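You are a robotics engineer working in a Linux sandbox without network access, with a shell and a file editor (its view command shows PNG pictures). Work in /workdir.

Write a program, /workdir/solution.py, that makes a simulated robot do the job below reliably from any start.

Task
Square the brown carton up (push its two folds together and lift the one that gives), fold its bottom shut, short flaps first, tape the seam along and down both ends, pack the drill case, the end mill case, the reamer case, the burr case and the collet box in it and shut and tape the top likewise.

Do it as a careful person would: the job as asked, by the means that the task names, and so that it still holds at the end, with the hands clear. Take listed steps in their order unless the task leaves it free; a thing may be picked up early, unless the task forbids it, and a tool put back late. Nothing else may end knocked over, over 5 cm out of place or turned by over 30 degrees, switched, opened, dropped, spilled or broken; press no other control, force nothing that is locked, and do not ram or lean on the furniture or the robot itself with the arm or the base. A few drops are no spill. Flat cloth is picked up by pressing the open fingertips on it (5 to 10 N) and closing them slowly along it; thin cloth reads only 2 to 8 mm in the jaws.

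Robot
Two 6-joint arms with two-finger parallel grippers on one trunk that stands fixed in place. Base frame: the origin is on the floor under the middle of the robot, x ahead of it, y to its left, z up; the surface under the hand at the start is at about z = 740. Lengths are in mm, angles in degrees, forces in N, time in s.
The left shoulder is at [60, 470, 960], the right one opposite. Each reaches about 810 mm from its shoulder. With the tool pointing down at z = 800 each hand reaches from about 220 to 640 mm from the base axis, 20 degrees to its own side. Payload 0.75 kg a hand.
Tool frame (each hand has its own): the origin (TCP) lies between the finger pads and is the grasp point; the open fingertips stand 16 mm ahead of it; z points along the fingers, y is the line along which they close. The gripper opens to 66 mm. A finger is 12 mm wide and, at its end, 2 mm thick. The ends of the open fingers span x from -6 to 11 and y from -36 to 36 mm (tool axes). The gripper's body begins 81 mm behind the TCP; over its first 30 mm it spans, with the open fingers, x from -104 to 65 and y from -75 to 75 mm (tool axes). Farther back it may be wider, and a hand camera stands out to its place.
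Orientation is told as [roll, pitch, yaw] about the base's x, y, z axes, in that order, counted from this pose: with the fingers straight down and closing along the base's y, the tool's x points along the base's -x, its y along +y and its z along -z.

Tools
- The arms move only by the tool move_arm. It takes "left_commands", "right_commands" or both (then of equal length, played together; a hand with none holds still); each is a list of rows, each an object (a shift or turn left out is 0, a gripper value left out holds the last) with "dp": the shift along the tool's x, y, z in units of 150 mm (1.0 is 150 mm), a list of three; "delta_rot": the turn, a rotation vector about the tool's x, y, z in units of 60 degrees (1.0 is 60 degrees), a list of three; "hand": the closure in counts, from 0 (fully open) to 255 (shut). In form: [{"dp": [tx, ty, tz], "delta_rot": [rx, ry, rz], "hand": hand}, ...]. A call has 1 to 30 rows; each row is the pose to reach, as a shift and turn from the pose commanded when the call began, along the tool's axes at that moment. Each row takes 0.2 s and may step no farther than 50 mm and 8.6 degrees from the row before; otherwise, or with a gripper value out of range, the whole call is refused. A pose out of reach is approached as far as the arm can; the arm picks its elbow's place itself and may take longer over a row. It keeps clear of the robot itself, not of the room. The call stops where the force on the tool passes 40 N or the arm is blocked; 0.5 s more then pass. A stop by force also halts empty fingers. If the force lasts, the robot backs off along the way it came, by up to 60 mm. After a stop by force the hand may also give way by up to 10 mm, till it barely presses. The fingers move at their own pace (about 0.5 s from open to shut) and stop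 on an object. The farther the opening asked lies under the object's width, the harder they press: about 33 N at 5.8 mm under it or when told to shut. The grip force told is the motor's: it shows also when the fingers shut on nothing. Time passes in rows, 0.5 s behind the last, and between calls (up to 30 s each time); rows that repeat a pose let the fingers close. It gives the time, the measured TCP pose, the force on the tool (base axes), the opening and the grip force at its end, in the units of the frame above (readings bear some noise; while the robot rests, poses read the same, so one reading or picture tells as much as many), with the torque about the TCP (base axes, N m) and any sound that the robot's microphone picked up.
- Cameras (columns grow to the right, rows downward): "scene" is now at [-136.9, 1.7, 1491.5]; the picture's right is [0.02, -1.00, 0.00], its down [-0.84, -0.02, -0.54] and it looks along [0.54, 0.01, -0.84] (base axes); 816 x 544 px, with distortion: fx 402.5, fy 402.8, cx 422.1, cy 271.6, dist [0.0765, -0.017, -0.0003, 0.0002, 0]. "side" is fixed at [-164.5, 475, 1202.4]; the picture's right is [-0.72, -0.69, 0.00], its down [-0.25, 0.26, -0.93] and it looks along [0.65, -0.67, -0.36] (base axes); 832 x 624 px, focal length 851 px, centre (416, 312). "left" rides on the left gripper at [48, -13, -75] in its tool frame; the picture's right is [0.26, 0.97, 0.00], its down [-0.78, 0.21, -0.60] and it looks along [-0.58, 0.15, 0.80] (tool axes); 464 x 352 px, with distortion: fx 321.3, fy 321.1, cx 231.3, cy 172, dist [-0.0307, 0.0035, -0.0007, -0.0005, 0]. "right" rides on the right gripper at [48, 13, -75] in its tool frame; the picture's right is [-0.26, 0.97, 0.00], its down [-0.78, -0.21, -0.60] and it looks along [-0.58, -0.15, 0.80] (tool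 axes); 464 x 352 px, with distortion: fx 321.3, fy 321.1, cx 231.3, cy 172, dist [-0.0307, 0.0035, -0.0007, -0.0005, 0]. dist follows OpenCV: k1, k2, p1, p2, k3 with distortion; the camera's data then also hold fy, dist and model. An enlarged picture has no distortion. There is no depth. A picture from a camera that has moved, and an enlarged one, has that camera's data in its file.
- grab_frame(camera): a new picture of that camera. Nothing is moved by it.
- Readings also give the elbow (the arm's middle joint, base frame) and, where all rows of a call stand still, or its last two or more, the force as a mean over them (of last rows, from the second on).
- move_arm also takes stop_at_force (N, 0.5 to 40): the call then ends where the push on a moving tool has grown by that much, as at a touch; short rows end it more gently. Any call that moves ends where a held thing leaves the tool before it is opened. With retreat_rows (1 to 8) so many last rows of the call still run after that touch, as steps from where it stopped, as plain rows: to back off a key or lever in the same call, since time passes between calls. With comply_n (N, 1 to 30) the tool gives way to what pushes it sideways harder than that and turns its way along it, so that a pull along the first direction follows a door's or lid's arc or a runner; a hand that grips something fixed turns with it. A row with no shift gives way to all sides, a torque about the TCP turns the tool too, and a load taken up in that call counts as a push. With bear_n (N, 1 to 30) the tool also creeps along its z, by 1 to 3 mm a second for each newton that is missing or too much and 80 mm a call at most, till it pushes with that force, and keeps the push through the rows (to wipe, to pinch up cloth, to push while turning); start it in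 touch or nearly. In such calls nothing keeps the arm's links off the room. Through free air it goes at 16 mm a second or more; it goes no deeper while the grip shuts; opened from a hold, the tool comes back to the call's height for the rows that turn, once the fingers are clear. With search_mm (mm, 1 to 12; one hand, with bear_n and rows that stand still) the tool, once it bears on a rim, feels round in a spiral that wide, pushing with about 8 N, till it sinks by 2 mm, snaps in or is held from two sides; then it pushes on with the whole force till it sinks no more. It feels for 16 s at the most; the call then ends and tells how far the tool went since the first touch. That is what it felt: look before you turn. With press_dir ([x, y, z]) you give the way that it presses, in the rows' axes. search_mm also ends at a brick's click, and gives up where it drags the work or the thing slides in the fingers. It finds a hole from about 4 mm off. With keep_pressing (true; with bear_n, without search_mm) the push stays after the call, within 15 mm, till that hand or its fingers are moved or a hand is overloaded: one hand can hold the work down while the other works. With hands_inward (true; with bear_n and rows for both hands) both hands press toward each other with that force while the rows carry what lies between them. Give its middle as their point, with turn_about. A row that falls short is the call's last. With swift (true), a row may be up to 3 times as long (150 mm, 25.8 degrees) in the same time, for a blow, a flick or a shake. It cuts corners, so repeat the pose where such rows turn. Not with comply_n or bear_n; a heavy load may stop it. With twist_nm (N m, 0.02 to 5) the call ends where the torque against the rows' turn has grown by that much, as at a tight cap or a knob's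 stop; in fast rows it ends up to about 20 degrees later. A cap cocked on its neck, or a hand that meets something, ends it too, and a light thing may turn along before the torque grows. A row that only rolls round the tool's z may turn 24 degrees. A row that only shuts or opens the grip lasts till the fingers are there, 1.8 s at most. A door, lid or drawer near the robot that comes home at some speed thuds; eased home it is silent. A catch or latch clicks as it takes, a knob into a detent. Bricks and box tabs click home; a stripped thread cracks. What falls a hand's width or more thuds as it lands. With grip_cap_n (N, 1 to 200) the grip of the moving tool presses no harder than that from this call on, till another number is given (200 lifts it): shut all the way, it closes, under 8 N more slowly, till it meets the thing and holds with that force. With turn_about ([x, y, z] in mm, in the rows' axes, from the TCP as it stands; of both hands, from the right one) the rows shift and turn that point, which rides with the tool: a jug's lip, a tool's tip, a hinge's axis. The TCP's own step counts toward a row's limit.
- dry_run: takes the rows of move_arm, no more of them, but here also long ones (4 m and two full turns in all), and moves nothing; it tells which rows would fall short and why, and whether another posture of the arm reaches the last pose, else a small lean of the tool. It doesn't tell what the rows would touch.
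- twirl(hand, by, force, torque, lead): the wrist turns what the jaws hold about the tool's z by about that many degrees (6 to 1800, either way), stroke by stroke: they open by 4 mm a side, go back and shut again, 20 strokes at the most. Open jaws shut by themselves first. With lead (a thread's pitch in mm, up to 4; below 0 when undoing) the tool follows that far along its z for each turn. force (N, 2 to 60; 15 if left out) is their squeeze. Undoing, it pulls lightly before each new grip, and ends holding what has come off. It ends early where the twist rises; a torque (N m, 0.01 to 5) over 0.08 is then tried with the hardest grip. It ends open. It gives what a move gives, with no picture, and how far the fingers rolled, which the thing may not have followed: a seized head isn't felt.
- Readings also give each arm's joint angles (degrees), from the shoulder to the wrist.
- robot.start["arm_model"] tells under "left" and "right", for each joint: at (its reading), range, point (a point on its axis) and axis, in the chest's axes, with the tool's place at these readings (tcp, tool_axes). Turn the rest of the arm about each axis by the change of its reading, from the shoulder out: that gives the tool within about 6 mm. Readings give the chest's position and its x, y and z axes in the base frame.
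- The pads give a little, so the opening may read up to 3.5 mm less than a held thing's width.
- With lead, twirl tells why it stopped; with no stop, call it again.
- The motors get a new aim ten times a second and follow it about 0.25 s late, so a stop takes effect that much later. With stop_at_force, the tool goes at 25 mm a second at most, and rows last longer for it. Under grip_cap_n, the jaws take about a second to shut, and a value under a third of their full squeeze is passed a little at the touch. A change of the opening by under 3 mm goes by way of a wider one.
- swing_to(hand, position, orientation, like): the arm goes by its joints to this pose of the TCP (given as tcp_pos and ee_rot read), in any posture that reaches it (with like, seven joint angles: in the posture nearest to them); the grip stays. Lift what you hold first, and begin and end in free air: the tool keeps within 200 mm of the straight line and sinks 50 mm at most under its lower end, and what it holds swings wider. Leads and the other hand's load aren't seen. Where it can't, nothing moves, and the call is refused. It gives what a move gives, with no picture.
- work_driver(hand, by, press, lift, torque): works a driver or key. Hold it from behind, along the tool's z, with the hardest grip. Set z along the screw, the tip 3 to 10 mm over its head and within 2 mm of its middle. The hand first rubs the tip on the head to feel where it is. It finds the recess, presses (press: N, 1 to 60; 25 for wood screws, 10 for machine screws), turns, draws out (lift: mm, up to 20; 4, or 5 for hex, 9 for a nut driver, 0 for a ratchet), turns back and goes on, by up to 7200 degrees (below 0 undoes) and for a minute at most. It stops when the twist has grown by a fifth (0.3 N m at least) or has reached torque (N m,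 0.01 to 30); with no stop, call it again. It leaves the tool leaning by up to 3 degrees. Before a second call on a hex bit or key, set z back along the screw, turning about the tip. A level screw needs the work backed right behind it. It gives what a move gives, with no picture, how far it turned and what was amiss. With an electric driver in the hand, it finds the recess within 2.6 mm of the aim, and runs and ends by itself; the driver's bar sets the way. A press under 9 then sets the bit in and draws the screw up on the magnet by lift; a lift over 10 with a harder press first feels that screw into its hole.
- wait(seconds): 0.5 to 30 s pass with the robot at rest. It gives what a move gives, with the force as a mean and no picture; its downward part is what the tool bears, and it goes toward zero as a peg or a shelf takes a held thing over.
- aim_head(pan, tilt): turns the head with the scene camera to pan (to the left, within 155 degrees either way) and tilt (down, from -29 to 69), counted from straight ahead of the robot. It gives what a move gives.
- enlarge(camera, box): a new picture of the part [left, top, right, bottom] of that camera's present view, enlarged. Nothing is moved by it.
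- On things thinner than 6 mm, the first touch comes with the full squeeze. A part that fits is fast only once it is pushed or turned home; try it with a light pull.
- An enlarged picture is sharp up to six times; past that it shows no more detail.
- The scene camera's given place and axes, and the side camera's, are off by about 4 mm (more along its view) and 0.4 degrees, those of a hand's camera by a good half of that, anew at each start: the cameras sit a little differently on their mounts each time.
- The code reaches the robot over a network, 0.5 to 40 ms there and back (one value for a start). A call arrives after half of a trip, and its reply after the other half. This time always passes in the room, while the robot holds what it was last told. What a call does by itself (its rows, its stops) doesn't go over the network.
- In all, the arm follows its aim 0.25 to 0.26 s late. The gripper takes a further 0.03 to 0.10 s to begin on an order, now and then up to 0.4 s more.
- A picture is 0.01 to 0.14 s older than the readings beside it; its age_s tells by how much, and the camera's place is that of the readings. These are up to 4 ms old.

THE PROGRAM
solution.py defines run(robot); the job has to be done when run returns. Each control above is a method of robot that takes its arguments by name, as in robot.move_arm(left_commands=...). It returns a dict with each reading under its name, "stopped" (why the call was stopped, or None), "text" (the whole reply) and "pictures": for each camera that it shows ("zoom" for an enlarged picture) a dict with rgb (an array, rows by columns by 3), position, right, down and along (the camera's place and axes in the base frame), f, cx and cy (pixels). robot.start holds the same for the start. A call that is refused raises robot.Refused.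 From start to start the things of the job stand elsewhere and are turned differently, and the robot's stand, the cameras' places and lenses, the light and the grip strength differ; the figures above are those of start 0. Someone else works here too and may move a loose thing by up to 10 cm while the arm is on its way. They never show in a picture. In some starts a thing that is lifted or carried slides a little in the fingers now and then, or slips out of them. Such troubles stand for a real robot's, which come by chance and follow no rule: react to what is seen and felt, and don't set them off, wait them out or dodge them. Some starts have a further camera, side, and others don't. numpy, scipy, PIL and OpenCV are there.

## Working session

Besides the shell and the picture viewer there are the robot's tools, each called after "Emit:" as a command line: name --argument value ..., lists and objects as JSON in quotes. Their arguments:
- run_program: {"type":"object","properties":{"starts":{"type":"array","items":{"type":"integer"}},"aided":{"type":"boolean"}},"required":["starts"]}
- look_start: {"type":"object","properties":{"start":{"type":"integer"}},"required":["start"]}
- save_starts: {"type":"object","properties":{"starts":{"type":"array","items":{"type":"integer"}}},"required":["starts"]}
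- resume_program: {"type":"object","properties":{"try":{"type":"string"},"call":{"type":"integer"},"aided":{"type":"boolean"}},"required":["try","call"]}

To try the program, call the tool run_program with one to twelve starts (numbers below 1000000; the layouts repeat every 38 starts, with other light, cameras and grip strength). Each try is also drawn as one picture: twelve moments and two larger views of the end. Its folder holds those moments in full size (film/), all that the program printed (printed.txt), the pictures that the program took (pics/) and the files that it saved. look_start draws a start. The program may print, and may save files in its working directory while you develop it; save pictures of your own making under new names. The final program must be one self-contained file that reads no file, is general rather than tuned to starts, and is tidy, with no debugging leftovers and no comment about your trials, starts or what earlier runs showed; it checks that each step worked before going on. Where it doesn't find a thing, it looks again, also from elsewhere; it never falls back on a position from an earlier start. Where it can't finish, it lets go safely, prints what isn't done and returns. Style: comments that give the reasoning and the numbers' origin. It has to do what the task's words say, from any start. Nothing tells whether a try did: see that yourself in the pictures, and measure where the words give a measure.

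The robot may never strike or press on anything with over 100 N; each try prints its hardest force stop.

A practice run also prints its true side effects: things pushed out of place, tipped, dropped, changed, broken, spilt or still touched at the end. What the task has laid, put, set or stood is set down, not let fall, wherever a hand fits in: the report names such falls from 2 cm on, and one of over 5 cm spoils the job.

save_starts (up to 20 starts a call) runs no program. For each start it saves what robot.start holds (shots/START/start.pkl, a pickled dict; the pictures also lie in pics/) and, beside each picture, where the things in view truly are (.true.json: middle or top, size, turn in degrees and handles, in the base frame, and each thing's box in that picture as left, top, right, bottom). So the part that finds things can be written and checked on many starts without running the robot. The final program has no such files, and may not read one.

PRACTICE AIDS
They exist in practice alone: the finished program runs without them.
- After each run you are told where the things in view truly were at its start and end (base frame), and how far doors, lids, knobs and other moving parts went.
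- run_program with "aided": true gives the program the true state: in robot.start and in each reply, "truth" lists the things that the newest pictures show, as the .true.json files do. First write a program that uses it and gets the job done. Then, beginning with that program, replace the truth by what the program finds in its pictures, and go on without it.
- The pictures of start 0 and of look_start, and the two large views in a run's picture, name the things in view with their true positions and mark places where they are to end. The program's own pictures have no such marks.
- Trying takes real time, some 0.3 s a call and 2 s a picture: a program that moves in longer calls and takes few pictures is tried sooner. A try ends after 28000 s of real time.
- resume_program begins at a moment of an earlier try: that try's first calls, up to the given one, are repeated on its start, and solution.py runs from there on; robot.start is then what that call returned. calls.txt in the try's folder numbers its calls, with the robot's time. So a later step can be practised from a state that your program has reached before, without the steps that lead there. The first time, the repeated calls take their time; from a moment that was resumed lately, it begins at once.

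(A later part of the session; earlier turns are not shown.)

```bash
cd /workdir; cat src/d_eyes.py src/e_paths.py
```

```text
# ---------------------------------------------------------------------------------------------
# Looking

# Pan and tilt of the head: the first shows the whole table, the others are for looking again.
HEAD = [(-8, 50), (12, 54), (-30, 48)]
WHOLE_TABLE = vec(450, -150, TABLE), 1500

# Postures in which the head's camera sees both open fingers against the table: the place of the
# fingertips, the heading, lean and roll of `leaning`, and which way the wrist is bent. Of many
# such, these leave the least doubt about the joints' zeros (under 2 mm at the fingertips).
SHOWINGS = {LEFT: [(290, 110, 890, -40, 80, 30, 0), (430, 40, 880, -100, 40, 180, 0),
                   (280, 140, 880, -150, 30, -30, 0), (300, 140, 930, -110, 80, 60, 0),
                   (330, 20, 980, -40, 90, 60, 0), (390, 30, 840, -120, 40, 0, 1)],
            RIGHT: [(300, -440, 860, 60, 60, 0, 0), (350, -300, 980, 10, 90, 0, 0),
                    (280, -120, 940, 90, 80, 180, 0), (430, -140, 850, 60, 60, 0, 1),
                    (320, -370, 950, 60, 90, 120, 1), (430, -200, 850, 130, 30, -150, 1)]}

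# How far the camera's place and axes (as told) and each arm's joint zeros (as measured) may be off.
DOUBT = np.r_[4, 4, 6, 0.4, 0.4, 0.4, [1, 0.5, 0.8, 2, 2, 2.5] * 2]


class Eyes:
    """The head's camera, brought into agreement with the arms, and the hands' cameras."""

    def __init__(self, motion):
        self.motion, self.mounting, self.white = motion, np.zeros(6), None
        self.head = self.whole = self.backdrop = None
        self.sizes = {hand: motion.robot.start['pictures'][hand]['rgb'].shape[1::-1] for hand in HANDS}

    def aim(self, head):
        if head != self.head:
            self.motion.call('aim_head', pan=head[0], tilt=head[1])
            self.whole = self.motion.call('grab_frame', camera='scene')['pictures']['scene']
            self.head = head

    def view(self, point, width, head=HEAD[0]):
        """A picture from the head of about `width` mm round a point."""
        self.aim(head)
        whole = View(self.whole, vec(0, 0, 255))
        size = vec(*whole.shape[::-1])
        part = size * min(1, width * whole.scale(point) / size[0])
        corner = np.clip(whole.pixels(point)[0] - part / 2, 0, size - part)
        box = np.int32([*corner, *(corner + part)]).tolist()
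        view = View(self.motion.call('enlarge', camera='scene', box=box)['pictures']['zoom'], self.white)
        self.white = view.white
        return view.remounted(self.mounting)

    def hand_view(self, hand):
        """A picture from a hand, placed where the hand truly is."""
        view = View(self.motion.call('enlarge', camera=hand, box=[0, 0, *self.sizes[hand]])['pictures']['zoom'])
        q = self.motion.joints(hand)
        true, read = (chain(hand, angles)[0] for angles in (q, q - self.motion.arms[hand].zero))
        turn = true.R @ read.R.T
        view.position, view.frame = true.p + turn @ (view.position - read.p), turn @ view.frame
        return view

    def calibrate(self):
        """Show the fingers to the head's camera, and find the camera's error and the joints'
        zeros that put them where they were seen."""
        motion, sightings, empty = self.motion, [], self.view(*WHOLE_TABLE)
        for pair in zip(*SHOWINGS.values()):
            motion.travel({hand: postures(hand, tip_at(vec(x, y, z), leaning(heading(way), lean, roll)))[0][bent]
                           for hand, (x, y, z, way, lean, roll, bent) in zip(HANDS, pair)},
                          {LEFT: 66, RIGHT: 66})
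            for hand in HANDS:
                view = self.view(tip_of(motion.pose(hand)), 300)
                sightings += [(hand, motion.joints(hand), view, side, pixel)
                              for side, pixel in find_tips(view, motion.pose(hand), empty).items()]
        motion.rest(*HANDS)

        def misses(errors):
            zeros, rows = dict(zip(HANDS, errors[6:].reshape(2, 6))), []
            for hand, q, view, side, pixel in sightings:
                end = tip_of(chain(hand, q + zeros[hand])[0], side)
                rows.append((view.remounted(errors[:6]).pixels(end)[0] - pixel) / view.scale(end))
            return np.reshape(rows, (-1, 2))

        # A fingertip is found within about 1 mm; a wrong find loses its weight round by round.
        errors, weights = np.zeros(18), np.ones(len(sightings))
        for tolerance in (8, 4, 2.5, 2.5):
            errors = least_squares(lambda x: np.r_[(misses(x).T * weights).ravel(), x / DOUBT], errors).x
            weights = 1 / (1 + np.sum(misses(errors) ** 2, axis=1) / tolerance ** 2)
        for hand, zero in zip(HANDS, errors[6:].reshape(2, 6)):
            if sum(weight > 0.5 for weight, seen in zip(weights, sightings) if seen[0] == hand) < 6:
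                raise Trouble(f'the {hand} fingers were not seen well enough to aim them')
            motion.set_zero(hand, zero)
        self.mounting = errors[:6]
        return misses(errors)

    def search(self, name, find, point, width):
        """Look near a point, then more widely and with the head turned elsewhere."""
        looks = [(point, width, HEAD[0]), (point, width + 300, HEAD[0])]
        looks += [(vec(450, y, TABLE), 800, head) for head in HEAD for y in (150, -200, -550)]
        for look in looks:
            found = find(self.view(*look))
            if found is not None:
                return found
        raise Trouble(f'the {name} was not found')

    def map_table(self, things):
        """Map the table, and note the card-coloured drawings behind it."""
        view = self.view(*WHOLE_TABLE)
        card = np.uint8(view.coloured('card') > 0.2) & ~cv2.dilate(view.outline(*things), np.ones((15, 15)))
        self.backdrop = view, cv2.dilate(card, np.ones((5, 5)))
        return TableMap(view, things)

    def card(self, view):
        """Evidence for the carton alone: none from the drawings, the tape or the orange case."""
        evidence = view.evidence('card')
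        doubtful = np.maximum(view.taken_over(*self.backdrop), ramp(view.strength, 0.5, 0.65))
        return np.float32(np.where(evidence > 0, evidence * (1 - doubtful), evidence))


# ---------------------------------------------------------------------------------------------
# Where the hands go on the carton

# The rim's height when the carton stands on its bottom, and when it stands on its open flaps.
UPRIGHT, ON_FLAPS = TABLE + 98, TABLE + 172

# The carton is folded and taped where both hands reach over it, and turned so that the right
# wrist can take the gun round both ends. It is packed where both hands reach its floor.
FOLDING = Carton(382, -105, 138, 0, ON_FLAPS, (0, 0, 0, 0))
PACKING = Carton(352, 0, 92, 0, UPRIGHT, (0, 0, -70, -70))

FLAT = lattice((-175, 175), (-123, 123), (0, 10), 35)       # points of the flat carton


def pressing_flat(place, height=0, push=0):
    """The open jaws on the middle of the flat carton, which is 12 mm thick there."""
    return tip_at(vec(*place[:2], TABLE + 12 + height), rot(Z, place[2] + 90) @ DOWN, -push * Z)


SLIDE = 13                                  # room for a fingertip beside each fold


def squaring(place, angle, push=0, inward=0):
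    """The left hand against the flat carton's left fold and the right hand on its right one,
    which has risen on an arc by `angle` (2 when flat). They push together along the diagonal,
    and the right one also `inward` along its wall. The carton has first been slid against the
    left. At a lean of 24 a finger's edge is nearly upright, and bears on the crease itself."""
    way, middle = heading(place[2]), vec(*place[:2], TABLE)
    fold = middle - ((LONG + SHORT) / 2 + SLIDE) * way
    wall = way * cos(angle) + Z * sin(angle)
    corner = fold + LONG * way + 3.5 * Z + SHORT * wall
    diagonal = unit(corner - fold)
    left = leaning(way, np.interp(angle, [10, 40, 90], [25, 40, 46]), -90)
    right = leaning(-way, np.interp(angle, [10, 35, 90, 135], [24, 36, 42, 28]), 90)
    return (tip_at(fold + Z, left, 0.9 * push * (diagonal @ way) * way - 3 * Z),
            tip_at(corner, right, -push * diagonal - inward * wall))


def beside_folds(place, height, push=0):
    """Both hands' fingertips `height` over the table, clear of the flat carton's folds."""
    left, right = (pose._replace(p=pose.p + (TABLE + 2 + height - tip_of(pose)[2]) * Z, push=-push * Z)
                   for pose in squaring(place, 0))
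    return left, right._replace(p=right.p + 2 * SLIDE * heading(place[2]))


def holding(middle, yaw, roll, pitch, push=0, gap=0):
    """Both hands pressing on the middles of the short walls. The right fingertips are a pivot;
    the open left jaws, which lie across at `roll` 0, turn the carton about its length. The left
    fingers point `pitch` away from the side that is uppermost at roll 0."""
    along = heading(yaw)
    jaws = rot(along, roll) @ heading(yaw - 90)
    fingers = -along * cos(pitch) - np.cross(jaws, along) * sin(pitch)
    reach = (LONG / 2 + 3 + gap) * along
    return (tip_at(middle + reach, axes(fingers, jaws), -push * along),
            tip_at(middle - reach, leaning(heading(90 + 0.45 * (yaw - 90)), 68), push * along))


def standing_up(middle, yaw, roll, push=0, gap=0):
    """A quarter turn takes the top, which lies away from the robot, down."""
    return holding(middle, yaw, roll, 22 * cos(roll), push, gap)


def turning_over(middle, yaw, roll, push=0, gap=0):
    """A half turn from roll 180 to 0. The pitch keeps the left wrist over the table and within
    its range."""
    return holding(middle, yaw, roll, np.interp(cos(roll), [-1, 1], [-42, 35]), push, gap)


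def short_flaps(carton, inward, height, opening=56):
    """Each hand with its inner finger at a short flap, measured from that flap's crease. The
    other finger stays outside the wall, and the gripper's bulk is beside the carton."""
    poses = []
    for hinge, _, way in carton.sides[:2]:
        R = leaning(way, 12, 90) @ rot(Y, -4)
        poses.append(tip_at(hinge + inward * way + (height - 3) * Z, R,
                            side=np.sign(R[:, 1] @ way) * opening / 2))
    return poses


def on_flap(carton, side, angle, radius, gap=0):
    """The point `gap` off the outer face of a flap at an angle, and that face's normal."""
    hinge, _, inward = carton.sides[side]
    normal = Z * sin(angle) - inward * cos(angle)
    return hinge + inward + radius * (Z * cos(angle) + inward * sin(angle)) + (2 + gap) * normal, normal


NEAR, FAR = 2, 3


def long_flaps(carton, angle, pushes=(0, 0), gap=0, beyond=0, roll=None):
    """The right fingertips on the near long flap and one open left finger on the far one. Once
    these are flat, the left hand rolls to 0, which puts a finger on each. Under flaps that are
    spread the hands come in flatter and more from the side."""
    spread = [-70, 0]
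    radius = np.interp(angle, [30, 90], [58, 50]) + beyond
    (far, out_far), (near, out_near) = (on_flap(carton, side, angle, radius, gap) for side in (FAR, NEAR))
    way = -heading(carton.yaw - np.interp(angle, spread, [60, 25]))
    left = leaning(way, 43, np.interp(angle, [0, 90], [-100, -60]) if roll is None else roll)
    way = heading(carton.yaw - np.interp(angle, spread + [90], [52, 65, 90]))
    right = leaning(way, np.interp(angle, spread + [90], [54, 37, 30]), 85)
    # The fingertips pass each other by 30 mm, so they push along their line lest the carton turn.
    slant = 30 * cos(angle) / ((near - far) @ carton.across) * carton.along
    return (tip_at(far + 25 * carton.along, left, -pushes[0] * (out_far + slant), side=31),
            tip_at(near - 5 * carton.along, right, -pushes[1] * (out_near - slant)))


def spreading(carton, angle, pushes=(0, 0), gap=0, beyond=0):
    """The shut left fingers inside the far long flap and the open right ones inside the near
    one, which they bend outward by `angle`. Their taper keeps them off a flap that is upright."""
    poses = []
    for side, push, taper in zip((FAR, NEAR), pushes, (13, 22)):
        inside = 2 + gap + np.interp(angle, [0, 30, 90], [taper, 9, 2])
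        point, normal = on_flap(carton, side, -angle, 57 + beyond, -inside)
        if side == FAR:
            R = leaning(-carton.along, 25, -90)
        else:
            R, point = leaning(-carton.across, np.interp(angle, [0, 60], [24, 5]), 180), point + 5 * carton.along
        poses.append(tip_at(point, R, push * normal))
    return poses


# In the gun's frame: the axle of the roller, and the tool on the handle. The fingers lean
# towards the roller, so that they are near the gun's middle and clear of its roll.
ROLLER, GUN_WEIGHT = vec(141.5, -50.5, 0), 5.4
GUN_SHAPE = [((-91, -17.5, 0), (122, 20, 34)), ((69, 0, -2), (168, 125, 54))]


def gun_grip(lean):
    return Pose(vec(-50, -17.5, -1), axes(vec(sin(lean), 0, -cos(lean)), -Y))


def on_gun(place, lean=46):
    """The tool on the gun that lies at a place. Once lifted, the gun sags to a lean of 50."""
    grip = gun_grip(lean)
    return Pose(placed(grip.p, place, GUN_HEIGHT), rot(Z, place[2]) @ grip.R)


BEFORE_END = -160, 15, 282                  # where a strip is begun, for `gunning`


def gunning(carton, grip, along, height, tilt, push=(0, 0)):
    """The tool when the gun's roller is `along` the seam and `height` over the rim, and pushes
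    along and up. The handle points at the roller in the direction `tilt`: 270 is straight down."""
    frame = np.column_stack([carton.along * cos(angle) + Z * sin(angle) for angle in (tilt, tilt - 90)]
                            + [carton.across])
    lever, force = frame @ (ROLLER - grip.p), push[0] * carton.along + push[1] * Z
    return Pose(carton.rim + along * carton.along + height * Z - lever, frame @ grip.R,
                np.r_[force, np.cross(lever / 1000, force)])


# ---------------------------------------------------------------------------------------------
# Where the hands go with the cases

# Each case lies across the carton. Its place along and across, and the height of what it rests
# on: only flat cases lie at the ends, where the short flaps have to be bent down to stay shut.
# Then its tilt while it is put in, and the fingers' lean and place ahead of its middle: with
# these the gripper's rail, camera and mount pass the walls and flaps by 13 mm or more.
Slot = namedtuple('Slot', 'along across rest tilt lean ahead')
SLOTS = {'drill case': Slot(-56, -8, 0, 26, 18, 26), 'end mill case': Slot(56, -8, 0, -26, 18, 26),
         'reamer case': Slot(0, -5, 0, 0, 12, 24), 'burr case': Slot(0, 22, 26, 0, 6, 22),
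         'collet box': Slot(0, -46, 26, 0, 18, 0)}

# A way to hold a case: the turn from the case's length to the way in which the fingers lean,
# that lean and one to the side, and how far they are ahead of its middle.
Grasp = namedtuple('Grasp', 'turn lean sideways ahead')


def grasps(name, packing):
    """When a case is only moved on the table, the fingers may lean until the camera nears it,
    and sideways until one is 3 mm over the table and the other 6 mm under the lid."""
    size, slot = CASES[name][1], SLOTS[name]
    turns = range(0, 360, 90 if size[0] == size[1] else 180)
    if packing:
        return [Grasp(turn, slot.lean, 0, slot.ahead) for turn in turns]
    most = min(24, np.degrees((size[2] - 9) / (size[1] + 16)))
    return [Grasp(turn, lean, k * most, ahead) for k in (0, -0.5, 0.5, -1, 1)
            for ahead in {0, -slot.ahead, slot.ahead} for lean in range(-20, 51, 10) for turn in turns]


def in_hand(name, grasp):
    """The tool in the axes of a case whose x is the way of the lean, from its underside's middle."""
    size = CASES[name][1]
    height = max(8, size[2] - 30, 3 + (size[1] / 2 + 8) * abs(sin(grasp.sideways)))
    return tip_at(vec(grasp.ahead, 0, height), rot(X, grasp.sideways) @ leaning(X, grasp.lean))


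def on_table(name, grasp, place):
    tool, turn = in_hand(name, grasp), rot(Z, place[2] + grasp.turn)
    return Pose(vec(*place[:2], TABLE) + turn @ tool.p, turn @ tool.R)


def in_carton(name, grasp, carton, height=0, share=1):
    """The tool with a case `height` over its slot; with `share` 0, level over the middle."""
    along, across, rest, tilt = SLOTS[name][:4]
    up = Z * cos(share * tilt) + carton.along * sin(share * tilt)
    frame = np.column_stack([-carton.across, np.cross(carton.across, up), up])
    height += rest - (DEPTH - 4) + CASES[name][1][1] / 2 * abs(sin(share * tilt))
    middle = carton.rim + share * along * carton.along + across * carton.across + height * Z
    tool = in_hand(name, grasp)
    return Pose(middle + frame @ tool.p, frame @ tool.R)


def case_box(name, place, beside=0):
    size = CASES[name][1]
    return Box(vec(*place[:2], TABLE + size[2] / 2), rot(Z, place[2]), size / 2 + beside * Y)


def footprint(name, place, beside=0):
    half = CASES[name][1] * (0.5, 0.5, 0) + beside * Y
    return placed(half * [(x, y, 0) for x in (-1, -0.66, -0.33, 0, 0.33, 0.66, 1) for y in (-1, 0, 1)], place)


def carton_boxes(carton):
    return [Box(corner + (a + b) / 2, axes(b, a), vec(4, np.linalg.norm(a), np.linalg.norm(b)) / 2)
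            for corner, a, b in carton.panels()]


def hand_points(pose, opening):
    return pose.p + np.vstack([BODY, finger_points(opening)]) @ pose.R.T


def ease(hand, pose, opening, obstacles):
    """The room (mm or degrees) that a hand has at a pose with its wrist bent down: to its arm's
    limits, to the wrist's singularity and to the obstacles."""
    q = postures(hand, pose)[0][0]
    spare = min(nearest_posture(hand, pose, q)[1], q[4] - 10)
    return spare - 100 if spare < 4 else min(2 * spare, clearance(hand_points(pose, opening), obstacles))


def lifting(hand, pose, height):
    """From a grasp straight up, and on up towards the shoulder, where the arm reaches higher."""
    inward = unit((SHOULDER[hand] - pose.p) * (1, 1, 0))
    return [pose, shifted(pose, 45 * Z), shifted(pose, height * (Z + 0.2 * inward))]
```

```bash
cd /workdir; cat src/f_plan.py; cat dev/harness.py
```

```text
# ---------------------------------------------------------------------------------------------
# Planning

def gun_boxes(place):
    return [Box(placed(vec(*middle), place, GUN_HEIGHT), rot(Z, place[2]), vec(*size) / 2)
            for middle, size in GUN_SHAPE]


def flat_sweep(places):
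    """Points that the flat carton passes when it is dragged through places."""
    return np.vstack([placed(FLAT, a + k * (b - a)) for a, b in zip(places, places[1:])
                      for k in np.linspace(0, 1, 2 + int(np.abs(b - a) @ (1, 1, 3) / 30))])


def stirred(start, via, end):
    """Places that turn the flat carton at `via`. Two fingertips have too little grip to turn it
    on the spot; while it slides in small circles, the table hardly resists 15 degrees a round."""
    count = 12 * int(np.ceil(abs(end[2] - start[2]) / 15))
    circles = [vec(*via[:2], start[2] + (end[2] - start[2]) * k / count) + 18 * heading(30 * k)
               for k in range(count)]
    return [start, *circles, end]


def plan_drag(start, obstacles):
    """Places that take the flat carton to where it is squared, with its left fold to the left.
    It is turned where there is room, and kept to the right as far as the gun lets the right
    hand work there, since that leaves more of the table to the cases."""
    start, best = vec(*start[:2], wrap(start[2] + 90) - 90), (-np.inf, None)
    for end in (vec(x, y, -90) for y in range(-250, -124, 25) for x in (400, 380, 420, 440)):
        room = min(clearance(hand_points(beside_folds(end, 0)[1], 0), obstacles),
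                   clearance(placed(FLAT, end), obstacles), 25)
        cost = 0.04 * (end[1] + 250) + 0.03 * abs(end[0] - 400)
        for share in (0.5, 1, 0) if room - cost > best[0] else ():
            via = (start + share * (end - start))[:2]
            places = [start, vec(*via, start[2]), vec(*via, -90), end]
            score = min(room, clearance(flat_sweep(places), obstacles)) - cost
            best = max(best, (score, places), key=lambda option: option[0])
    return best[1]


def traffic(drag, gun):
    """Points that the carton, the gun or a hand will pass near the table."""
    lying = lying_middle(vec(*drag[-1][:2], 0, 0)) + 75 * Y
    cartons = [FOLDING._replace(height=UPRIGHT), PACKING]
    pairs = [squaring(drag[-1], angle) for angle in (0, 40, 90)]
    pairs += [standing_up(lying, 90, 0, gap=gap) for gap in (0, 25)]
    pairs += [turning_over(carton.rim - DEPTH / 2 * Z, carton.yaw, 0, gap=gap)
              for carton in cartons for gap in (0, 25)]
    points = [hand_points(pose, 60) for pair in pairs for pose in pair]
    points += [flat_sweep(stirred(drag[0], drag[1], drag[-1])), hand_points(on_gun(gun), 60)]
    points += [placed(lattice(*block(*part)[[0, -1]].T), gun, GUN_HEIGHT) for part in GUN_SHAPE]
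    points += [placed(lattice((-105, 105), (-80, 80), (0, 0)), vec(*cartons[0][:3]) * k
                      + vec(*cartons[1][:3]) * (1 - k)) for k in (0, 0.5, 1)]
    return np.vstack(points)


class Layout:
    """The cases on the table: how to hold them, and where to put them out of the way. Each
    choice is rated by its least room (mm), up to what is ample."""
    AMPLE = 8
    FINGER = 14                             # what an open finger takes up beside a case
    SIDES = {LEFT: range(400, -60, -15), RIGHT: range(-760, -400, 15)}

    def __init__(self, table, fixed, passing):
        self.table, self.fixed, self.cases = table, fixed, {}
        self.room = {name: table.room(passing[passing[:, 2] < TABLE + size[2] + 15])
                     for name, (_, size) in CASES.items()}

    def others(self, name, beside=0):
        return [case_box(other, place, beside) for other, place in self.cases.items() if other != name]

    def aside(self, name, place):
        return self.room[name][self.table.cells(footprint(name, place))].min() - 12

    def apart(self, name, place):
        return min(clearance(footprint(name, place, self.FINGER), self.fixed + self.others(name)),
                   clearance(footprint(name, place), self.others(name, self.FINGER)))

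    def packable(self, name, place):
        return self.packing(name, place, PACKING)[0] + 3

    def in_the_way(self):
        """The cases that have to be moved, the leftmost first."""
        return [name for name, place in sorted(self.cases.items(), key=lambda item: -item[1][1])
                if self.aside(name, place) < -3 or self.packable(name, place) < 0]

    def hold_room(self, name, place, hand, grasp, obstacles, height):
        room = self.AMPLE
        for pose in lifting(hand, on_table(name, grasp, place), height):
            room = room if room < -50 else min(room, ease(hand, pose, CASES[name][1][1] + 16, obstacles))
        return room

    def packing(self, name, place, carton):
        """The room, hand and grasp that are best for taking a case from a place into the carton."""
        obstacles = carton_boxes(carton) + self.fixed + self.others(name)
        return max(((self.hold_room(name, place, hand, grasp, obstacles, 190), hand, grasp)
                    for hand in HANDS for grasp in grasps(name, packing=True)), key=lambda option: option[0])

    def holds(self, name, place, hand, options):
        """Those grasps that serve at a place, the roomiest and plainest first."""
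        obstacles = self.fixed + self.others(name)
        rooms = {grasp: self.hold_room(name, place, hand, grasp, obstacles, 100) for grasp in options}
        return sorted((grasp for grasp in options if rooms[grasp] > -4),
                      key=lambda grasp: np.abs(grasp[1:]) @ (0.1, 0.5, 0.1) - rooms[grasp])

    def best_place(self, name, hand, options, xs, ys, tests):
        best, move = 0, None
        for place in (vec(x, y, yaw) for yaw in (90, 0, 135, 45) for x in xs for y in ys):
            room = self.AMPLE
            for test in tests:
                room = room if room <= best else min(room, test(name, place))
            for turned in (place, place + (0, 0, 180)) if room > best else ():
                for grasp in self.holds(name, turned, hand, options)[:1]:
                    best, move = room, (hand, grasp, turned)
        return move

    def parking(self, name):
        """The hand, grasp and place for moving a case out of the way, or None. Each hand fills
        its own side from the far corner on; failing that it puts the case within the other's reach."""
        holds = {hand: self.holds(name, self.cases[name], hand, grasps(name, packing=False))[:8]
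                 for hand in HANDS}
        searches = [(hand, range(590, 240, -15), self.SIDES[hand], (self.aside, self.apart, self.packable))
                    for hand in HANDS if holds[hand]]
        if len(searches) == 1:
            searches.append((searches[0][0], range(400, 480, 15), (0, -15, 15, -30, 30), (self.apart,)))
        moves = (self.best_place(name, hand, holds[hand], *where) for hand, *where in searches)
        return next(filter(None, moves), None)
"""dev only: logs truth, counts calls, saves checkpoints"""
import glob,sys,os,pickle,contextlib,traceback,time; sys.path.insert(0,'/workdir/dev')
import sol
from sol import *
np.set_printoptions(precision=1,suppress=True,linewidth=220)
class Spy:
    def __init__(s,robot,n=0,start=None):
        s.r=robot; s.n=n; s.start=start or robot.start; s.Refused=robot.Refused; s.now={}; s.truth={}; s.clock=0; s.watch=None; s.pics=[]; s.q=None
    def __getattr__(s,name):
        def f(**k):
            s.n+=1; r=getattr(s.r,name)(**k); s.clock=r.get('clock',s.clock)
            if r.get('truth') and r.get('pictures'):
                t=r['truth']; s.now={x['name']:x for x in (t['things'] if isinstance(t,dict) else t)}; s.truth.update(s.now)
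            if 'left_tcp_pos' in r: s.q={h:np.delete(r[h+'_joint angles'],2) for h in HANDS}
            if name=='enlarge': s.pics.append((s.n,{a:b for a,b in r['pictures']['zoom'].items() if a!='rgb'},dict(s.now),s.q))
            odd=[l for l in r['text'].split('\n') if 'heard' in l or 'reach' in l]
            if r.get('stopped') or any(set(l.replace(',','').split())-{'heard:','rip'} for l in odd): print(f'  [{s.n}] NOTE',' | '.join(odd)[:120],r.get('stopped') and r['stopped'][:100])
            if name=='move_arm' and s.watch: s.watch(r)
            return r
        return f
def angles(T):
    o={k.replace('brown carton ',''):v['now'] for k,v in T.items() if 'now' in v}; c=T.get('brown carton',{})
    return f"T {c.get('centre')} {c.get('yaw')} {c.get('tilt')} "+' '.join(''.join(w[0] for w in k.split())+'=%g'%v for k,v in sorted(o.items()))
def boxpose(now):
    T={k.replace('brown carton','').strip():v for k,v in now.items() if k.startswith('brown')}
    th=[T[k]['now'] for k in ('left wall','right wall') if k in T]+[180-T[k]['now'] for k in ('back wall',) if k in T]
    th=th[0] if th else 90; d=vec(cos(th),0,sin(th)); e=vec(-sin(th),0,cos(th))
    W={'front':-75*d-2*Z,'back':75*d+2*Z,'left':-100*X+2*e,'right':100*X-2*e}; P=[];Q=[]
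    for k,v in T.items():
        w=k.split()
        if k=='': P.append(W['front']);Q.append(v['centre'])
        elif w[-1]=='wall': P.append(W[w[0]]);Q.append(v['centre'])
        elif w[-1]=='flap': P.append(W[w[0]]+Y*(48 if w[0] in('front','back') else 45)*(1 if w[1]=='top' else -1));Q.append(v['pivot'])
    if len(P)<3: return None
    P=np.array(P,float);Q=np.array(Q,float); R=Rotation.align_vectors(Q-Q.mean(0),P-P.mean(0))[0].as_matrix()
    return Q.mean(0)-R@P.mean(0),R,th
def logged(fn):
    def run(robot):
        with open('log.txt','w',buffering=1) as f, contextlib.redirect_stdout(f):
            spy=Spy(robot)
            try: fn(spy)
            except Exception: traceback.print_exc(file=f)
            pickle.dump(spy.pics,open('pics.pkl','wb'))
    return run
def report(spy,job,tag):
    v=job.eyes.view(vec(420,-60,800),620); b=boxpose(spy.now); print(f'== [{spy.n}] {tag} t={spy.clock:.0f} cpu={time.process_time():.0f} heard',job.motion.heard[-60:]); job.motion.heard=''
    print('   ',angles(spy.now)[2:]); 
    if b: print('    true',b[0],'yaw %.1f'%azimuth(b[1][:,0]),'up',b[1][:,1],'th',b[2],'| seen',np.array([*job.carton[:5],*job.carton.flaps]) if job.carton else job.lying if job.lying is not None else job.flat)
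def save(spy,job,i):
    r=job.motion.robot; job.motion.robot=None; pickle.dump((spy.n,i,job,spy.truth),open(f'ck{i}.pkl','wb')); job.motion.robot=r
def staged(resume=None,last=99,hook=None,tries=2):
    @logged
    def run(spy):
        i=0
        if resume:
            spy.n,i,job,spy.truth=pickle.load(open(glob.glob('/workdir/runs/'+resume)[0],'rb')); job.motion.robot=spy; i+=1; [a.__dict__.setdefault('guessed',True) for a in job.motion.arms.values()]
        else: job=Job(spy)
        if hook: hook(spy,job)
        notes(spy,job,tries)
        for i,(words,*step) in list(enumerate(job.steps()))[i:last+1]:
            if not job.attempt(words,*step): report(spy,job,'FAILED'); return
            report(spy,job,f'{i} {words}'); save(spy,job,i)
    return run
def peek(spy,job,tag='',width=450):
    c=job.carton; m=job.motion; job.eyes.view(c.rim,width); b=boxpose(spy.now); F=lambda v:vec(v@c.along,v@c.across,v[2])
    A=angles(spy.now).split(); A=[a for a in A if '=' in a and 'w=' not in a]
    print(f'[{spy.n}] {tag}',' '.join(A),'box',b and F(b[0]-c.rim+48*Z),b and '%.0f'%wrap(azimuth(b[1][:,0])-c.yaw,180),b and '%.0f'%np.degrees(np.arccos(min(1,abs(b[1][2,1])))),'lag',*[F(m.lag(h)) for h in HANDS],'F',*['%.0f'%np.linalg.norm(m.goal(h).push[:3]) for h in HANDS])
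def stepwise(spy,job,when=lambda k:k.get('step',30)<=8):
    m=job.motion; follow=Motion.follow
    def f(self,paths,**k):
        if not when(k): return follow(self,paths,**k)
        for row in zip(*paths.values()): follow(self,{h:[p] for h,p in zip(paths,row)},**k); peek(spy,job)
    Motion.follow=f
def truegun(spy,job):
    g=spy.now.get('blue tape gun')
    if not g: return None
    P=job.motion.pose(RIGHT); G=P.R@job.grip.R.T; C=vec(*g['centre'])
    a=unit(G@vec(-93,-17.5,0)); d=unit(vec(*g['handles'][0])-C); return C,Rotation.from_rotvec(np.cross(a,d)).as_matrix()@G
def gunlog(spy,job):
    roll=Job.roll
    def f(self,*way,**k):
        roll(self,*way,**k); c=self.carton; self.eyes.view(c.rim+way[-1][0]*c.along+60*Z,420); t=truegun(spy,job); F=lambda v:vec(v@c.along,v@c.across,v[2])
        A=' '.join(a for a in angles(spy.now).split() if 'f=' in a); b=boxpose(spy.now)
        print(f'[{spy.n}]',np.array(way[-1][:3],float),'read',np.array(self.roller()),'true',t and F(t[0]+t[1]@ROLLER-c.rim),'w',self.motion.opening(RIGHT),'box',b and F(b[0]-c.rim+48*Z))
    Job.roll=f

def griplog(spy,job):
    g=Motion.grip
    def f(self,jaws,**k):
        g(self,jaws,**k)
        if len(jaws)==2: peek(spy,job,'grip %s read %s'%(np.array(list(jaws.values())),[self.opening(h) for h in HANDS]))
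    Motion.grip=f

class Enough(Exception): pass
def notes(spy,job,tries):
    """log sub-steps and troubles; give up after `tries` troubles in one step"""
    def wrapm(name):
        g=getattr(Job,name)
        if hasattr(g,'plain'): g=g.plain
        def f(self,*a):
            r=g(self,*a)
            if name=='lay_strip': print(f'  [{spy.n}] strip whole',r)
            elif name=='pick': print(f'  [{spy.n}] picked',a[0],a[1],tuple(np.round(a[2])),self.layout.cases[a[0]],'true',spy.truth.get(a[0],{}).get('centre'),'w',self.motion.opening(a[1]))
            elif name=='start_fold': print(f'  [{spy.n}] fold gave',r,a[1])
            elif name=='look_at_grip': print(f'  [{spy.n}] grip',self.grip.p,'%.0f'%np.degrees(np.arctan2(self.grip.R[0,2],-self.grip.R[2,2])))
            else: self.eyes.view(self.carton.rim,500); print(f'  [{spy.n}] {name}',angles(spy.now)[2:])
            return r
        f.plain=g; setattr(Job,name,f)
    for n in ('fold_short_flaps','fold_long_flaps','lay_strip','pick','look_at_grip','start_fold'): wrapm(n)
    w=getattr(Job.withdraw,'plain',Job.withdraw); at=getattr(Job.attempt,'plain',Job.attempt); count=[0]
    def withdraw(self):
        report(spy,self,'TROUBLE') if self.eyes.white is not None else None
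        count[0]+=1
        if count[0]>tries: raise Enough
        w(self)
    def attempt(self,words,step,*a):
        count[0]=0
        def traced(*a):
            try: step(*a)
            except Trouble:
                print('  at',' > '.join(f'{f.name}:{f.lineno}' for f in traceback.extract_tb(sys.exc_info()[2])[1:6])); raise
        try: return at(self,words,traced,*a)
        except Enough: return False
    withdraw.plain=w; attempt.plain=at; Job.withdraw=withdraw; Job.attempt=attempt
def sqlog(spy,job):
    m=job.motion; follow=Motion.follow
    def f(self,paths,**k):
        if k.get('step',30)>10: return follow(self,paths,**k)
        for row in zip(*paths.values()):
            follow(self,{h:[p] for h,p in zip(paths,row)},**k); job.eyes.view(vec(*job.flat[:2],780),620); b=boxpose(spy.now); c=spy.now.get('brown carton',{})
            print(f'[{spy.n}] th',b and b[2],'front',c.get('centre'),c.get('yaw'),c.get('tilt'),'tips',*[tip_of(m.pose(h)) for h in HANDS],'lag',*[m.lag(h) for h in HANDS],'F',*[np.array(m.reading[h+'_ft_force']) for h in HANDS],'%.0f'%np.linalg.norm(m.goal(RIGHT).push[:3]))
    Motion.follow=f
def thlog(spy,job,limit=12):
    m=job.motion; follow=Motion.follow
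    def f(self,paths,**k):
        if k.get('step',30)>limit: return follow(self,paths,**k)
        for row in zip(*paths.values()):
            follow(self,{h:[p] for h,p in zip(paths,row)},**k); job.eyes.view(vec(400,-130,820),620); b=boxpose(spy.now)
            if not b: print(f'[{spy.n}] none'); continue
            L=lambda p:(p-b[0])@b[1]
            print(f'[{spy.n}] t={spy.clock:.0f} th',b[2],'mid',b[0],'up',b[1][:,1],'tips in box',*[L(tip_of(m.pose(h))) for h in HANDS],'lag',*[m.lag(h) for h in HANDS],'%.0f'%np.linalg.norm(m.goal(RIGHT).push[:3]))
    Motion.follow=f

def longlog(spy,job):
    g=Job.fold_long_flaps
    def f(self):
        old=Motion.follow; stepwise(spy,job,lambda k:True)
        try: g(self)
        finally: Motion.follow=old
    Job.fold_long_flaps=f
def hooks(*hs): return lambda spy,job:[h(spy,job) for h in hs]
def within(name,when=lambda k:k.get('step',30)<=8,stop=False):
    def hook(spy,job):
        g=getattr(Job,name)
        def f(self,*a):
            old=Motion.follow; stepwise(spy,job,when)
            try: g(self,*a)
            finally: Motion.follow=old
            if stop: report(spy,job,'STOP'); raise Enough
        setattr(Job,name,f)
    return hook
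```

```bash
cd /workdir; sed -n 1,330p src/g_job.py
```

```text
# ---------------------------------------------------------------------------------------------
# The job

def moved(before, after, limit=12):
    """Whether two sightings (x, y, yaw, ...) differ by more than sightings do."""
    return np.hypot(*np.subtract(after[:2], before[:2])) > limit or abs(wrap(after[2] - before[2])) > 8


class Job:
    """Each step begins with a look and ends with a check, so that it can be tried again."""

    def __init__(self, robot):
        self.motion = Motion(robot)
        self.eyes = Eyes(self.motion)
        self.layout = self.flat = self.drag = self.lying = self.carton = self.gun = None
        self.grip = None                    # how the right hand holds the gun
        self.held = None                    # the case in a hand, the hand, and the path it came by

    # Looking

    def look_at_case(self, name, near=vec(460, 80, 0), width=800):
        point = vec(*near[:2], TABLE)
        return self.eyes.search(name, lambda view: find_case(view, name, point), point, width)

    def look_from_above(self, name):
        """The carton may hide a case from the head, but not from a hand over it."""
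        point, obstacles = vec(*self.layout.cases[name][:2], TABLE), self.obstacles(name)
        options = [(hand, tip_at(point + 200 * Z - back * heading(way), leaning(heading(way), lean)))
                   for back, lean in ((50, -15), (120, 0)) for hand in HANDS for way in range(0, 360, 30)]
        hand, pose = max(options, key=lambda option: min(ease(*option, 66, obstacles), 30))
        self.motion.begin({hand: [pose]}, {hand: 66})
        seen = find_case(self.eyes.hand_view(hand), name, point)
        self.motion.rest(hand)
        return seen

    def locate(self, name):
        """Look for a case where it was, from above, and all over the table."""
        place = self.layout.cases[name]
        point = vec(*place[:2], TABLE)
        seen = find_case(self.eyes.view(point, 450), name, point)
        seen = self.look_from_above(name) if seen is None else seen
        self.layout.cases[name] = self.look_at_case(name, place) if seen is None else seen

    def look_at_gun(self, near, width=550):
        return self.eyes.search('tape gun', find_gun, vec(*near[:2], GUN_HEIGHT), width)

    def look_for(self, find, guess, height):
        return self.eyes.search('carton', lambda view: find(view, self.eyes.card(view), guess),
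                                vec(*guess[:2], height), 560)

    def look_at_flat(self):
        self.flat = self.look_for(find_flat_again, self.flat, TABLE)
        return self.flat

    def look_at_lying(self):
        self.lying = self.look_for(find_lying, self.lying, TABLE + SHORT / 2)
        return self.lying

    def look(self, **expected):
        self.carton = self.look_for(find_standing, self.carton._replace(**expected), self.carton.height - 40)
        return self.carton

    def approach(self, look, route, jaws):
        """Bring the hands to the start of a route over a thing. It may have been moved meanwhile,
        so look again from there; the first, unhindered look counts if the two agree."""
        found = look()
        for _ in range(3):
            self.motion.begin(route(found), jaws)
            if not moved(found, look()):
                return found
            self.motion.rest(*HANDS)
            found = look()
        raise Trouble('the work does not stay in its place')

    def survey(self):
        motion, eyes = self.motion, self.eyes
        motion.glide({hand: [motion.folded(hand), REST[hand]] for hand in HANDS})
        eyes.calibrate()
        cases = {name: self.look_at_case(name) for name in CASES}
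        self.flat = eyes.search('flat carton', find_flat, vec(420, -270, TABLE), 800)
        self.gun = self.look_at_gun(vec(480, -570), 750)
        table = eyes.map_table([placed(block(size * Z / 2, size), cases[name]) for name, (_, size) in CASES.items()]
                               + [placed(block(*part), self.gun, GUN_HEIGHT) for part in GUN_SHAPE]
                               + [placed(SHEET, self.flat)])
        fixed = [PLATE] + gun_boxes(self.gun) + table.behind()
        self.drag = plan_drag(self.flat, fixed)
        self.layout = Layout(table, fixed, traffic(self.drag, self.gun))
        self.layout.cases = cases

    # The cases

    def obstacles(self, name):
        return self.layout.fixed + self.layout.others(name) + (carton_boxes(self.carton) if self.carton else [])

    def pick(self, name, hand, grasp, height):
        """Take a case and lift it. The hand's camera has the last look, from a little behind."""
        motion, cases, opening = self.motion, self.layout.cases, CASES[name][1][1] + 16
        place, obstacles = cases[name], self.obstacles(name)
        pose = on_table(name, grasp, place)
        top = lifting(hand, pose, height)[-1]
        hovers = [shifted(lifting(hand, pose, up)[-1], -back * heading(place[2] + grasp.turn))
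                  for up, back in ((80, 45), (100, 25), (80, 10), (60, 0))]
        hover = max(hovers, key=lambda option: min(
            12, *(ease(hand, passed, opening, obstacles) for passed in blend(top, option, 4))))
        motion.travel({hand: postures(hand, top)[0][0]}, {hand: opening})
        motion.move(hand, hover)
        motion.trim(hand)
        seen = find_case(self.eyes.hand_view(hand), name, vec(*place[:2], TABLE))
        if seen is None:
            motion.move(hand, top)
            motion.rest(hand)
            self.locate(name)
            seen = cases[name]
            motion.travel({hand: postures(hand, top)[0][0]})
        period = 360 / len(grasps(name, packing=True))
        cases[name] = seen = vec(*seen[:2], place[2] + wrap(seen[2] - place[2], period))
        if np.hypot(*(seen - place)[:2]) > 20:
            raise Trouble(f'the {name} has been moved')
        path = lifting(hand, on_table(name, grasp, seen), height)
        motion.move(hand, path[1])
        motion.settle(hand)
        motion.move(hand, path[0], step=10)
        motion.grip({hand: 0}, grip_cap_n=200)
        self.check_held(name, hand)
        self.held = name, hand, path
        motion.move(hand, *path[1:], step=20)
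        self.check_held(name, hand)

    def check_held(self, name, hand):
        if not -6 < self.motion.opening(hand) - CASES[name][1][1] < 4:
            raise Trouble(f'the {name} is not squarely in the jaws ({self.motion.opening(hand)} mm)')

    def set_down(self, path, opening):
        """Carry the case to the first pose of a path, and on till it bears on what is under it."""
        motion, (name, hand, _) = self.motion, self.held
        motion.glide({hand: [postures(hand, path[0])[0][0]]})
        motion.trim(hand)
        motion.move(hand, *path[1:-1], step=15)
        motion.settle(hand)
        motion.move(hand, path[-1]._replace(push=-1.5 * Z), step=6)
        if motion.lag(hand)[2] < -15:
            raise Trouble(f'the {name} is caught on something above its place')
        motion.grip({hand: motion.opening(hand) + opening + 1})
        self.held = None
        motion.move(hand, *path[-2::-1], step=20)
        motion.rest(hand)

    def park(self):
        """Move one case that lies in the way; tells whether there was one."""
        layout, flat = self.layout, Box(vec(*self.flat[:2], TABLE), rot(Z, self.flat[2]), vec(175, 123, 12))
        names, fixed = layout.in_the_way(), layout.fixed
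        layout.fixed = fixed + [flat]
        name, move = next(((name, move) for name in names if (move := layout.parking(name))), (None, None))
        layout.fixed = fixed
        if names and not move:
            raise Trouble(f'there is no room to move the {names[0]} out of the way')
        if move:
            hand, grasp, place = move
            self.pick(name, hand, grasp, 100)
            self.set_down(lifting(hand, on_table(name, grasp, place), 100)[::-1], 16)
            layout.cases[name] = self.look_at_case(name, place, 400)
        return bool(move)

    def clear_table(self):
        for name in CASES:
            self.locate(name)
        for _ in range(3 * len(CASES)):
            if not self.park():
                return
        raise Trouble('the cases could not be moved out of the way')

    def is_packed(self, name):
        return shows_inside(self.eyes.view(self.carton.rim, 400), self.carton, name)

    def pack(self, name):
        carton, layout = self.look(), self.layout
        if not self.is_packed(name):        # it may have slipped from the fingers over the carton
            self.locate(name)
            room, hand, grasp = layout.packing(name, layout.cases[name], carton)
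            if room < -8:
                raise Trouble(f'the {name} cannot be taken from where it lies')
            self.pick(name, hand, grasp, 190)
            carton = self.carton if moved(carton, self.look()) else carton
            self.set_down([in_carton(name, grasp, carton, *how)
                           for how in ((175, 0), (60, 0.8), (30, 1), (0, 1))], 8)
            if not self.is_packed(name):
                raise Trouble(f'the {name} does not show in the carton')
        del layout.cases[name]

    # The carton

    def place_flat(self):
        """Drag the flat carton under the open right fingertips, pressed on with 6 N."""
        motion, end = self.motion, self.drag[-1]

        def places(start):
            start = vec(*start[:2], wrap(start[2] + 90) - 90)
            return stirred(start, self.drag[1], end)

        start = self.approach(self.look_at_flat, lambda start: {
            RIGHT: [pressing_flat(start, 70)] + [pressing_flat(place) for place in places(start)]}, {RIGHT: 66})
        motion.move(RIGHT, pressing_flat(start, 15))
        motion.settle(RIGHT)
        motion.move(RIGHT, *(pressing_flat(place, push=6) for place in places(start)), step=8, turn=2)
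        motion.move(RIGHT, pressing_flat(end), pressing_flat(end, 70))
        motion.rest(RIGHT)
        self.flat = self.eyes.search('flat carton', find_flat, vec(*end[:2], TABLE), 560)
        if moved(end, self.flat, 20):
            raise Trouble('the flat carton did not follow the fingers')

    def start_fold(self, place, height):
        """Push the folds together and lift the right one; tells whether it gave, and if not lays
        the carton down again. The flat carton's creases lie only 3 mm off the line of the push,
        so the fold gives only to 22 N from a fingertip 3 to 9 mm over the table, which is felt
        for first. By 35 degrees, a fold that gives has brought the hands 16 mm closer."""
        motion, way = self.motion, heading(place[2])
        motion.both(beside_folds(place, 20))
        motion.settle(*HANDS)
        motion.both(beside_folds(place, 0, 3), step=5)
        level = tip_of(motion.pose(RIGHT))[2] + height
        for ahead, share in ((0, 1), (3, 0.8), (3, 0.7), (3, 0.6)):
            rise = level - tip_of(motion.pose(RIGHT))[2]
            motion.lift(RIGHT, share * rise * Z - ahead * way)
        offset = (motion.goal(RIGHT).p - squaring(place, 2)[1].p)[2] * Z

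        def push(*steps):
            pairs = [squaring(place, *how) for how in steps]
            motion.both(*((left, right._replace(p=right.p + offset)) for left, right in pairs), step=8)
            return np.linalg.norm(tip_of(motion.pose(LEFT)) - tip_of(motion.pose(RIGHT)))

        if push((2, 0), (2, 6), (2, 20), (4, 22)) - push((10, 20), (20, 13), (35, 8)) > 7:
            return True
        push((15, 8), (2, 4), (2, 0))
        motion.both(beside_folds(place, 8), beside_folds(place, 20))
        return False

    def square_up(self):
        """Lift the fold that gives, and take the carton as far past square as it springs back."""
        motion = self.motion
        if moved(self.drag[-1], self.look_at_flat(), 20):
            self.place_flat()
        place = self.approach(self.look_at_flat, lambda place: by_hand(
            [beside_folds(place, 80)] + [squaring(place, angle) for angle in (2, 35, 65, 95)]), {LEFT: 0, RIGHT: 0})
        way = heading(place[2])
        if not any(self.start_fold(place, height) for height in (6.5, 8, 5)):
            raise Trouble('the fold did not give')
        motion.both(*(squaring(place, *how) for how in ((50, 6), (65, 5), (80, 4), (95, 3))), step=8)
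        # From here the right fingertips' friction holds the carton, and the left make way.
        motion.move(RIGHT, squaring(place, 98, inward=8)[1])
        motion.move(LEFT, *(shifted(motion.goal(LEFT), up * Z - back * way) for back, up in ((30, 15), (150, 165))))
        motion.move(RIGHT, *(squaring(place, angle, inward=inward)[1] for angle, inward in (
            (106, 6), (114, 4.5), (122, 3), (130, 1), (136, 1), (125, 1), (112, 1), (100, 1), (92, -2))), step=10)
        motion.move(RIGHT, *(shifted(motion.goal(RIGHT), 20 * Z + back * way) for back in (0, 50)), step=10)
        motion.rest(*HANDS)
        self.lying = vec(*(vec(*place[:2], 0) - 80 * way)[:2], place[2], 3)
        if abs(self.look_at_lying()[3]) > 25:
            raise Trouble('the carton has not stayed square')

    def stand_up(self):
        """Turn the carton onto its top flaps, so that its bottom is uppermost."""
        motion, high = self.motion, vec(*FOLDING[:2], TABLE + 165)

        def route(lying):
            middle, yaw = lying_middle(lying), lying[2] + 180
            way = [standing_up(middle + 120 * Z, yaw, 0, gap=70), standing_up(middle, yaw, 0, gap=25),
                   standing_up(middle, yaw, 0), standing_up(middle, yaw, 0, 10)]
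            way += [standing_up(middle + k * (high - middle), yaw, roll, 10)
                    for k, roll in ((0.3, 5), (0.6, 15), (1, 45))]
            return way + [standing_up(high, yaw + k * wrap(FOLDING.yaw - yaw), 45 + 45 * k, 10)
                          for k in (0.25, 0.5, 0.75, 1)]

        way = route(self.approach(self.look_at_lying, lambda lying: by_hand(route(lying)), {LEFT: 60, RIGHT: 0}))
        motion.both(way[1])
        motion.settle(*HANDS)
        motion.both(*way[2:4], step=8)
        motion.both(*way[4:], step=12, turn=4)
        middle = FOLDING.rim - 50 * Z
        motion.both(*(standing_up(middle, FOLDING.yaw, 90, *how) for how in ((10, 0), (0, 3), (0, 20))), step=8)
        left, right = standing_up(middle + 168 * Z, FOLDING.yaw, 90, gap=45)
        motion.both((tip_at(tip_of(left), rot(FOLDING.across, -35) @ left.R), right))
        motion.rest(*HANDS)
        self.carton = FOLDING
        self.look()

    def fold_short_flaps(self, off_wall):
        """Bend both short flaps in at once, press them down inside, and pinch each till it stands
        `off_wall` degrees from its wall. The crease springs back by 57 degrees from there, and
        a short flap that stays over 5 degrees up would jam the long ones with its edges."""
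        motion = self.motion
        arc = [(48 * sin(angle) - 4 * cos(angle), 48 * cos(angle)) for angle in range(0, 91, 15)]
        way = [(-35, 100), (-22, 48), *arc, (44, -18), (36, -36)]
        carton = self.approach(self.look, lambda carton: by_hand(short_flaps(carton, *how) for how in way),
                               {LEFT: 56, RIGHT: 56})
        motion.both(short_flaps(carton, *way[1]))
        motion.settle(*HANDS)
        motion.both(*(short_flaps(carton, *how) for how in way[2:]), step=8)
        for _ in range(2):
            depths = {hand: carton.height - 3 - tip_of(motion.pose(hand))[2] for hand in HANDS}
            if min(depths.values()) < 15:
                raise Trouble('a short flap did not go down inside')
            motion.grip({hand: 3.5 + depth * sin(off_wall) / cos(off_wall) for hand, depth in depths.items()},
                        grip_cap_n=15, loose=True)
        motion.call('wait', seconds=1)
        motion.grip({LEFT: 56, RIGHT: 56}, grip_cap_n=200, loose=True)
        motion.both(*(short_flaps(carton, *how) for how in ((40, 0), (30, 60), (-25, 100))), step=15)
        motion.rest(*HANDS)
        self.look(flaps=(70, 70) + carton.flaps[2:])

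    def fold_long_flaps(self):
        """Bend both long flaps in at once; the left hand then keeps them down alone."""
        motion = self.motion

        def first(carton):
            return min(0, min(carton.flaps[2:]) - 25) if min(carton.flaps[2:]) < -20 else 0

        def route(carton):
            near = long_flaps(carton, first(carton), gap=20, beyond=40)
            return ([[shifted(pose, 50 * Z) for pose in near], near,
                     long_flaps(carton, first(carton), gap=20 if first(carton) == 0 else 0)]
                    + [long_flaps(carton, angle) for angle in (0, 45, 90)] + [long_flaps(carton, 90, roll=0)])

        carton = self.carton = self.approach(self.look, lambda carton: by_hand(route(carton)), {LEFT: 60, RIGHT: 0})
        motion.both(*route(carton)[1:3])
        motion.settle(*HANDS)
        pushes = motion.bend(partial(long_flaps, carton), np.arange(90, first(carton), -10)[::-1], vec(4, 4))
        motion.move(LEFT, *(long_flaps(carton, 90, pushes + 3, roll=roll)[0] for roll in (-40, -20, 0)), turn=4)
        if tip_of(motion.pose(LEFT))[2] > carton.height + 14:
            raise Trouble('the long flaps did not go down')
```

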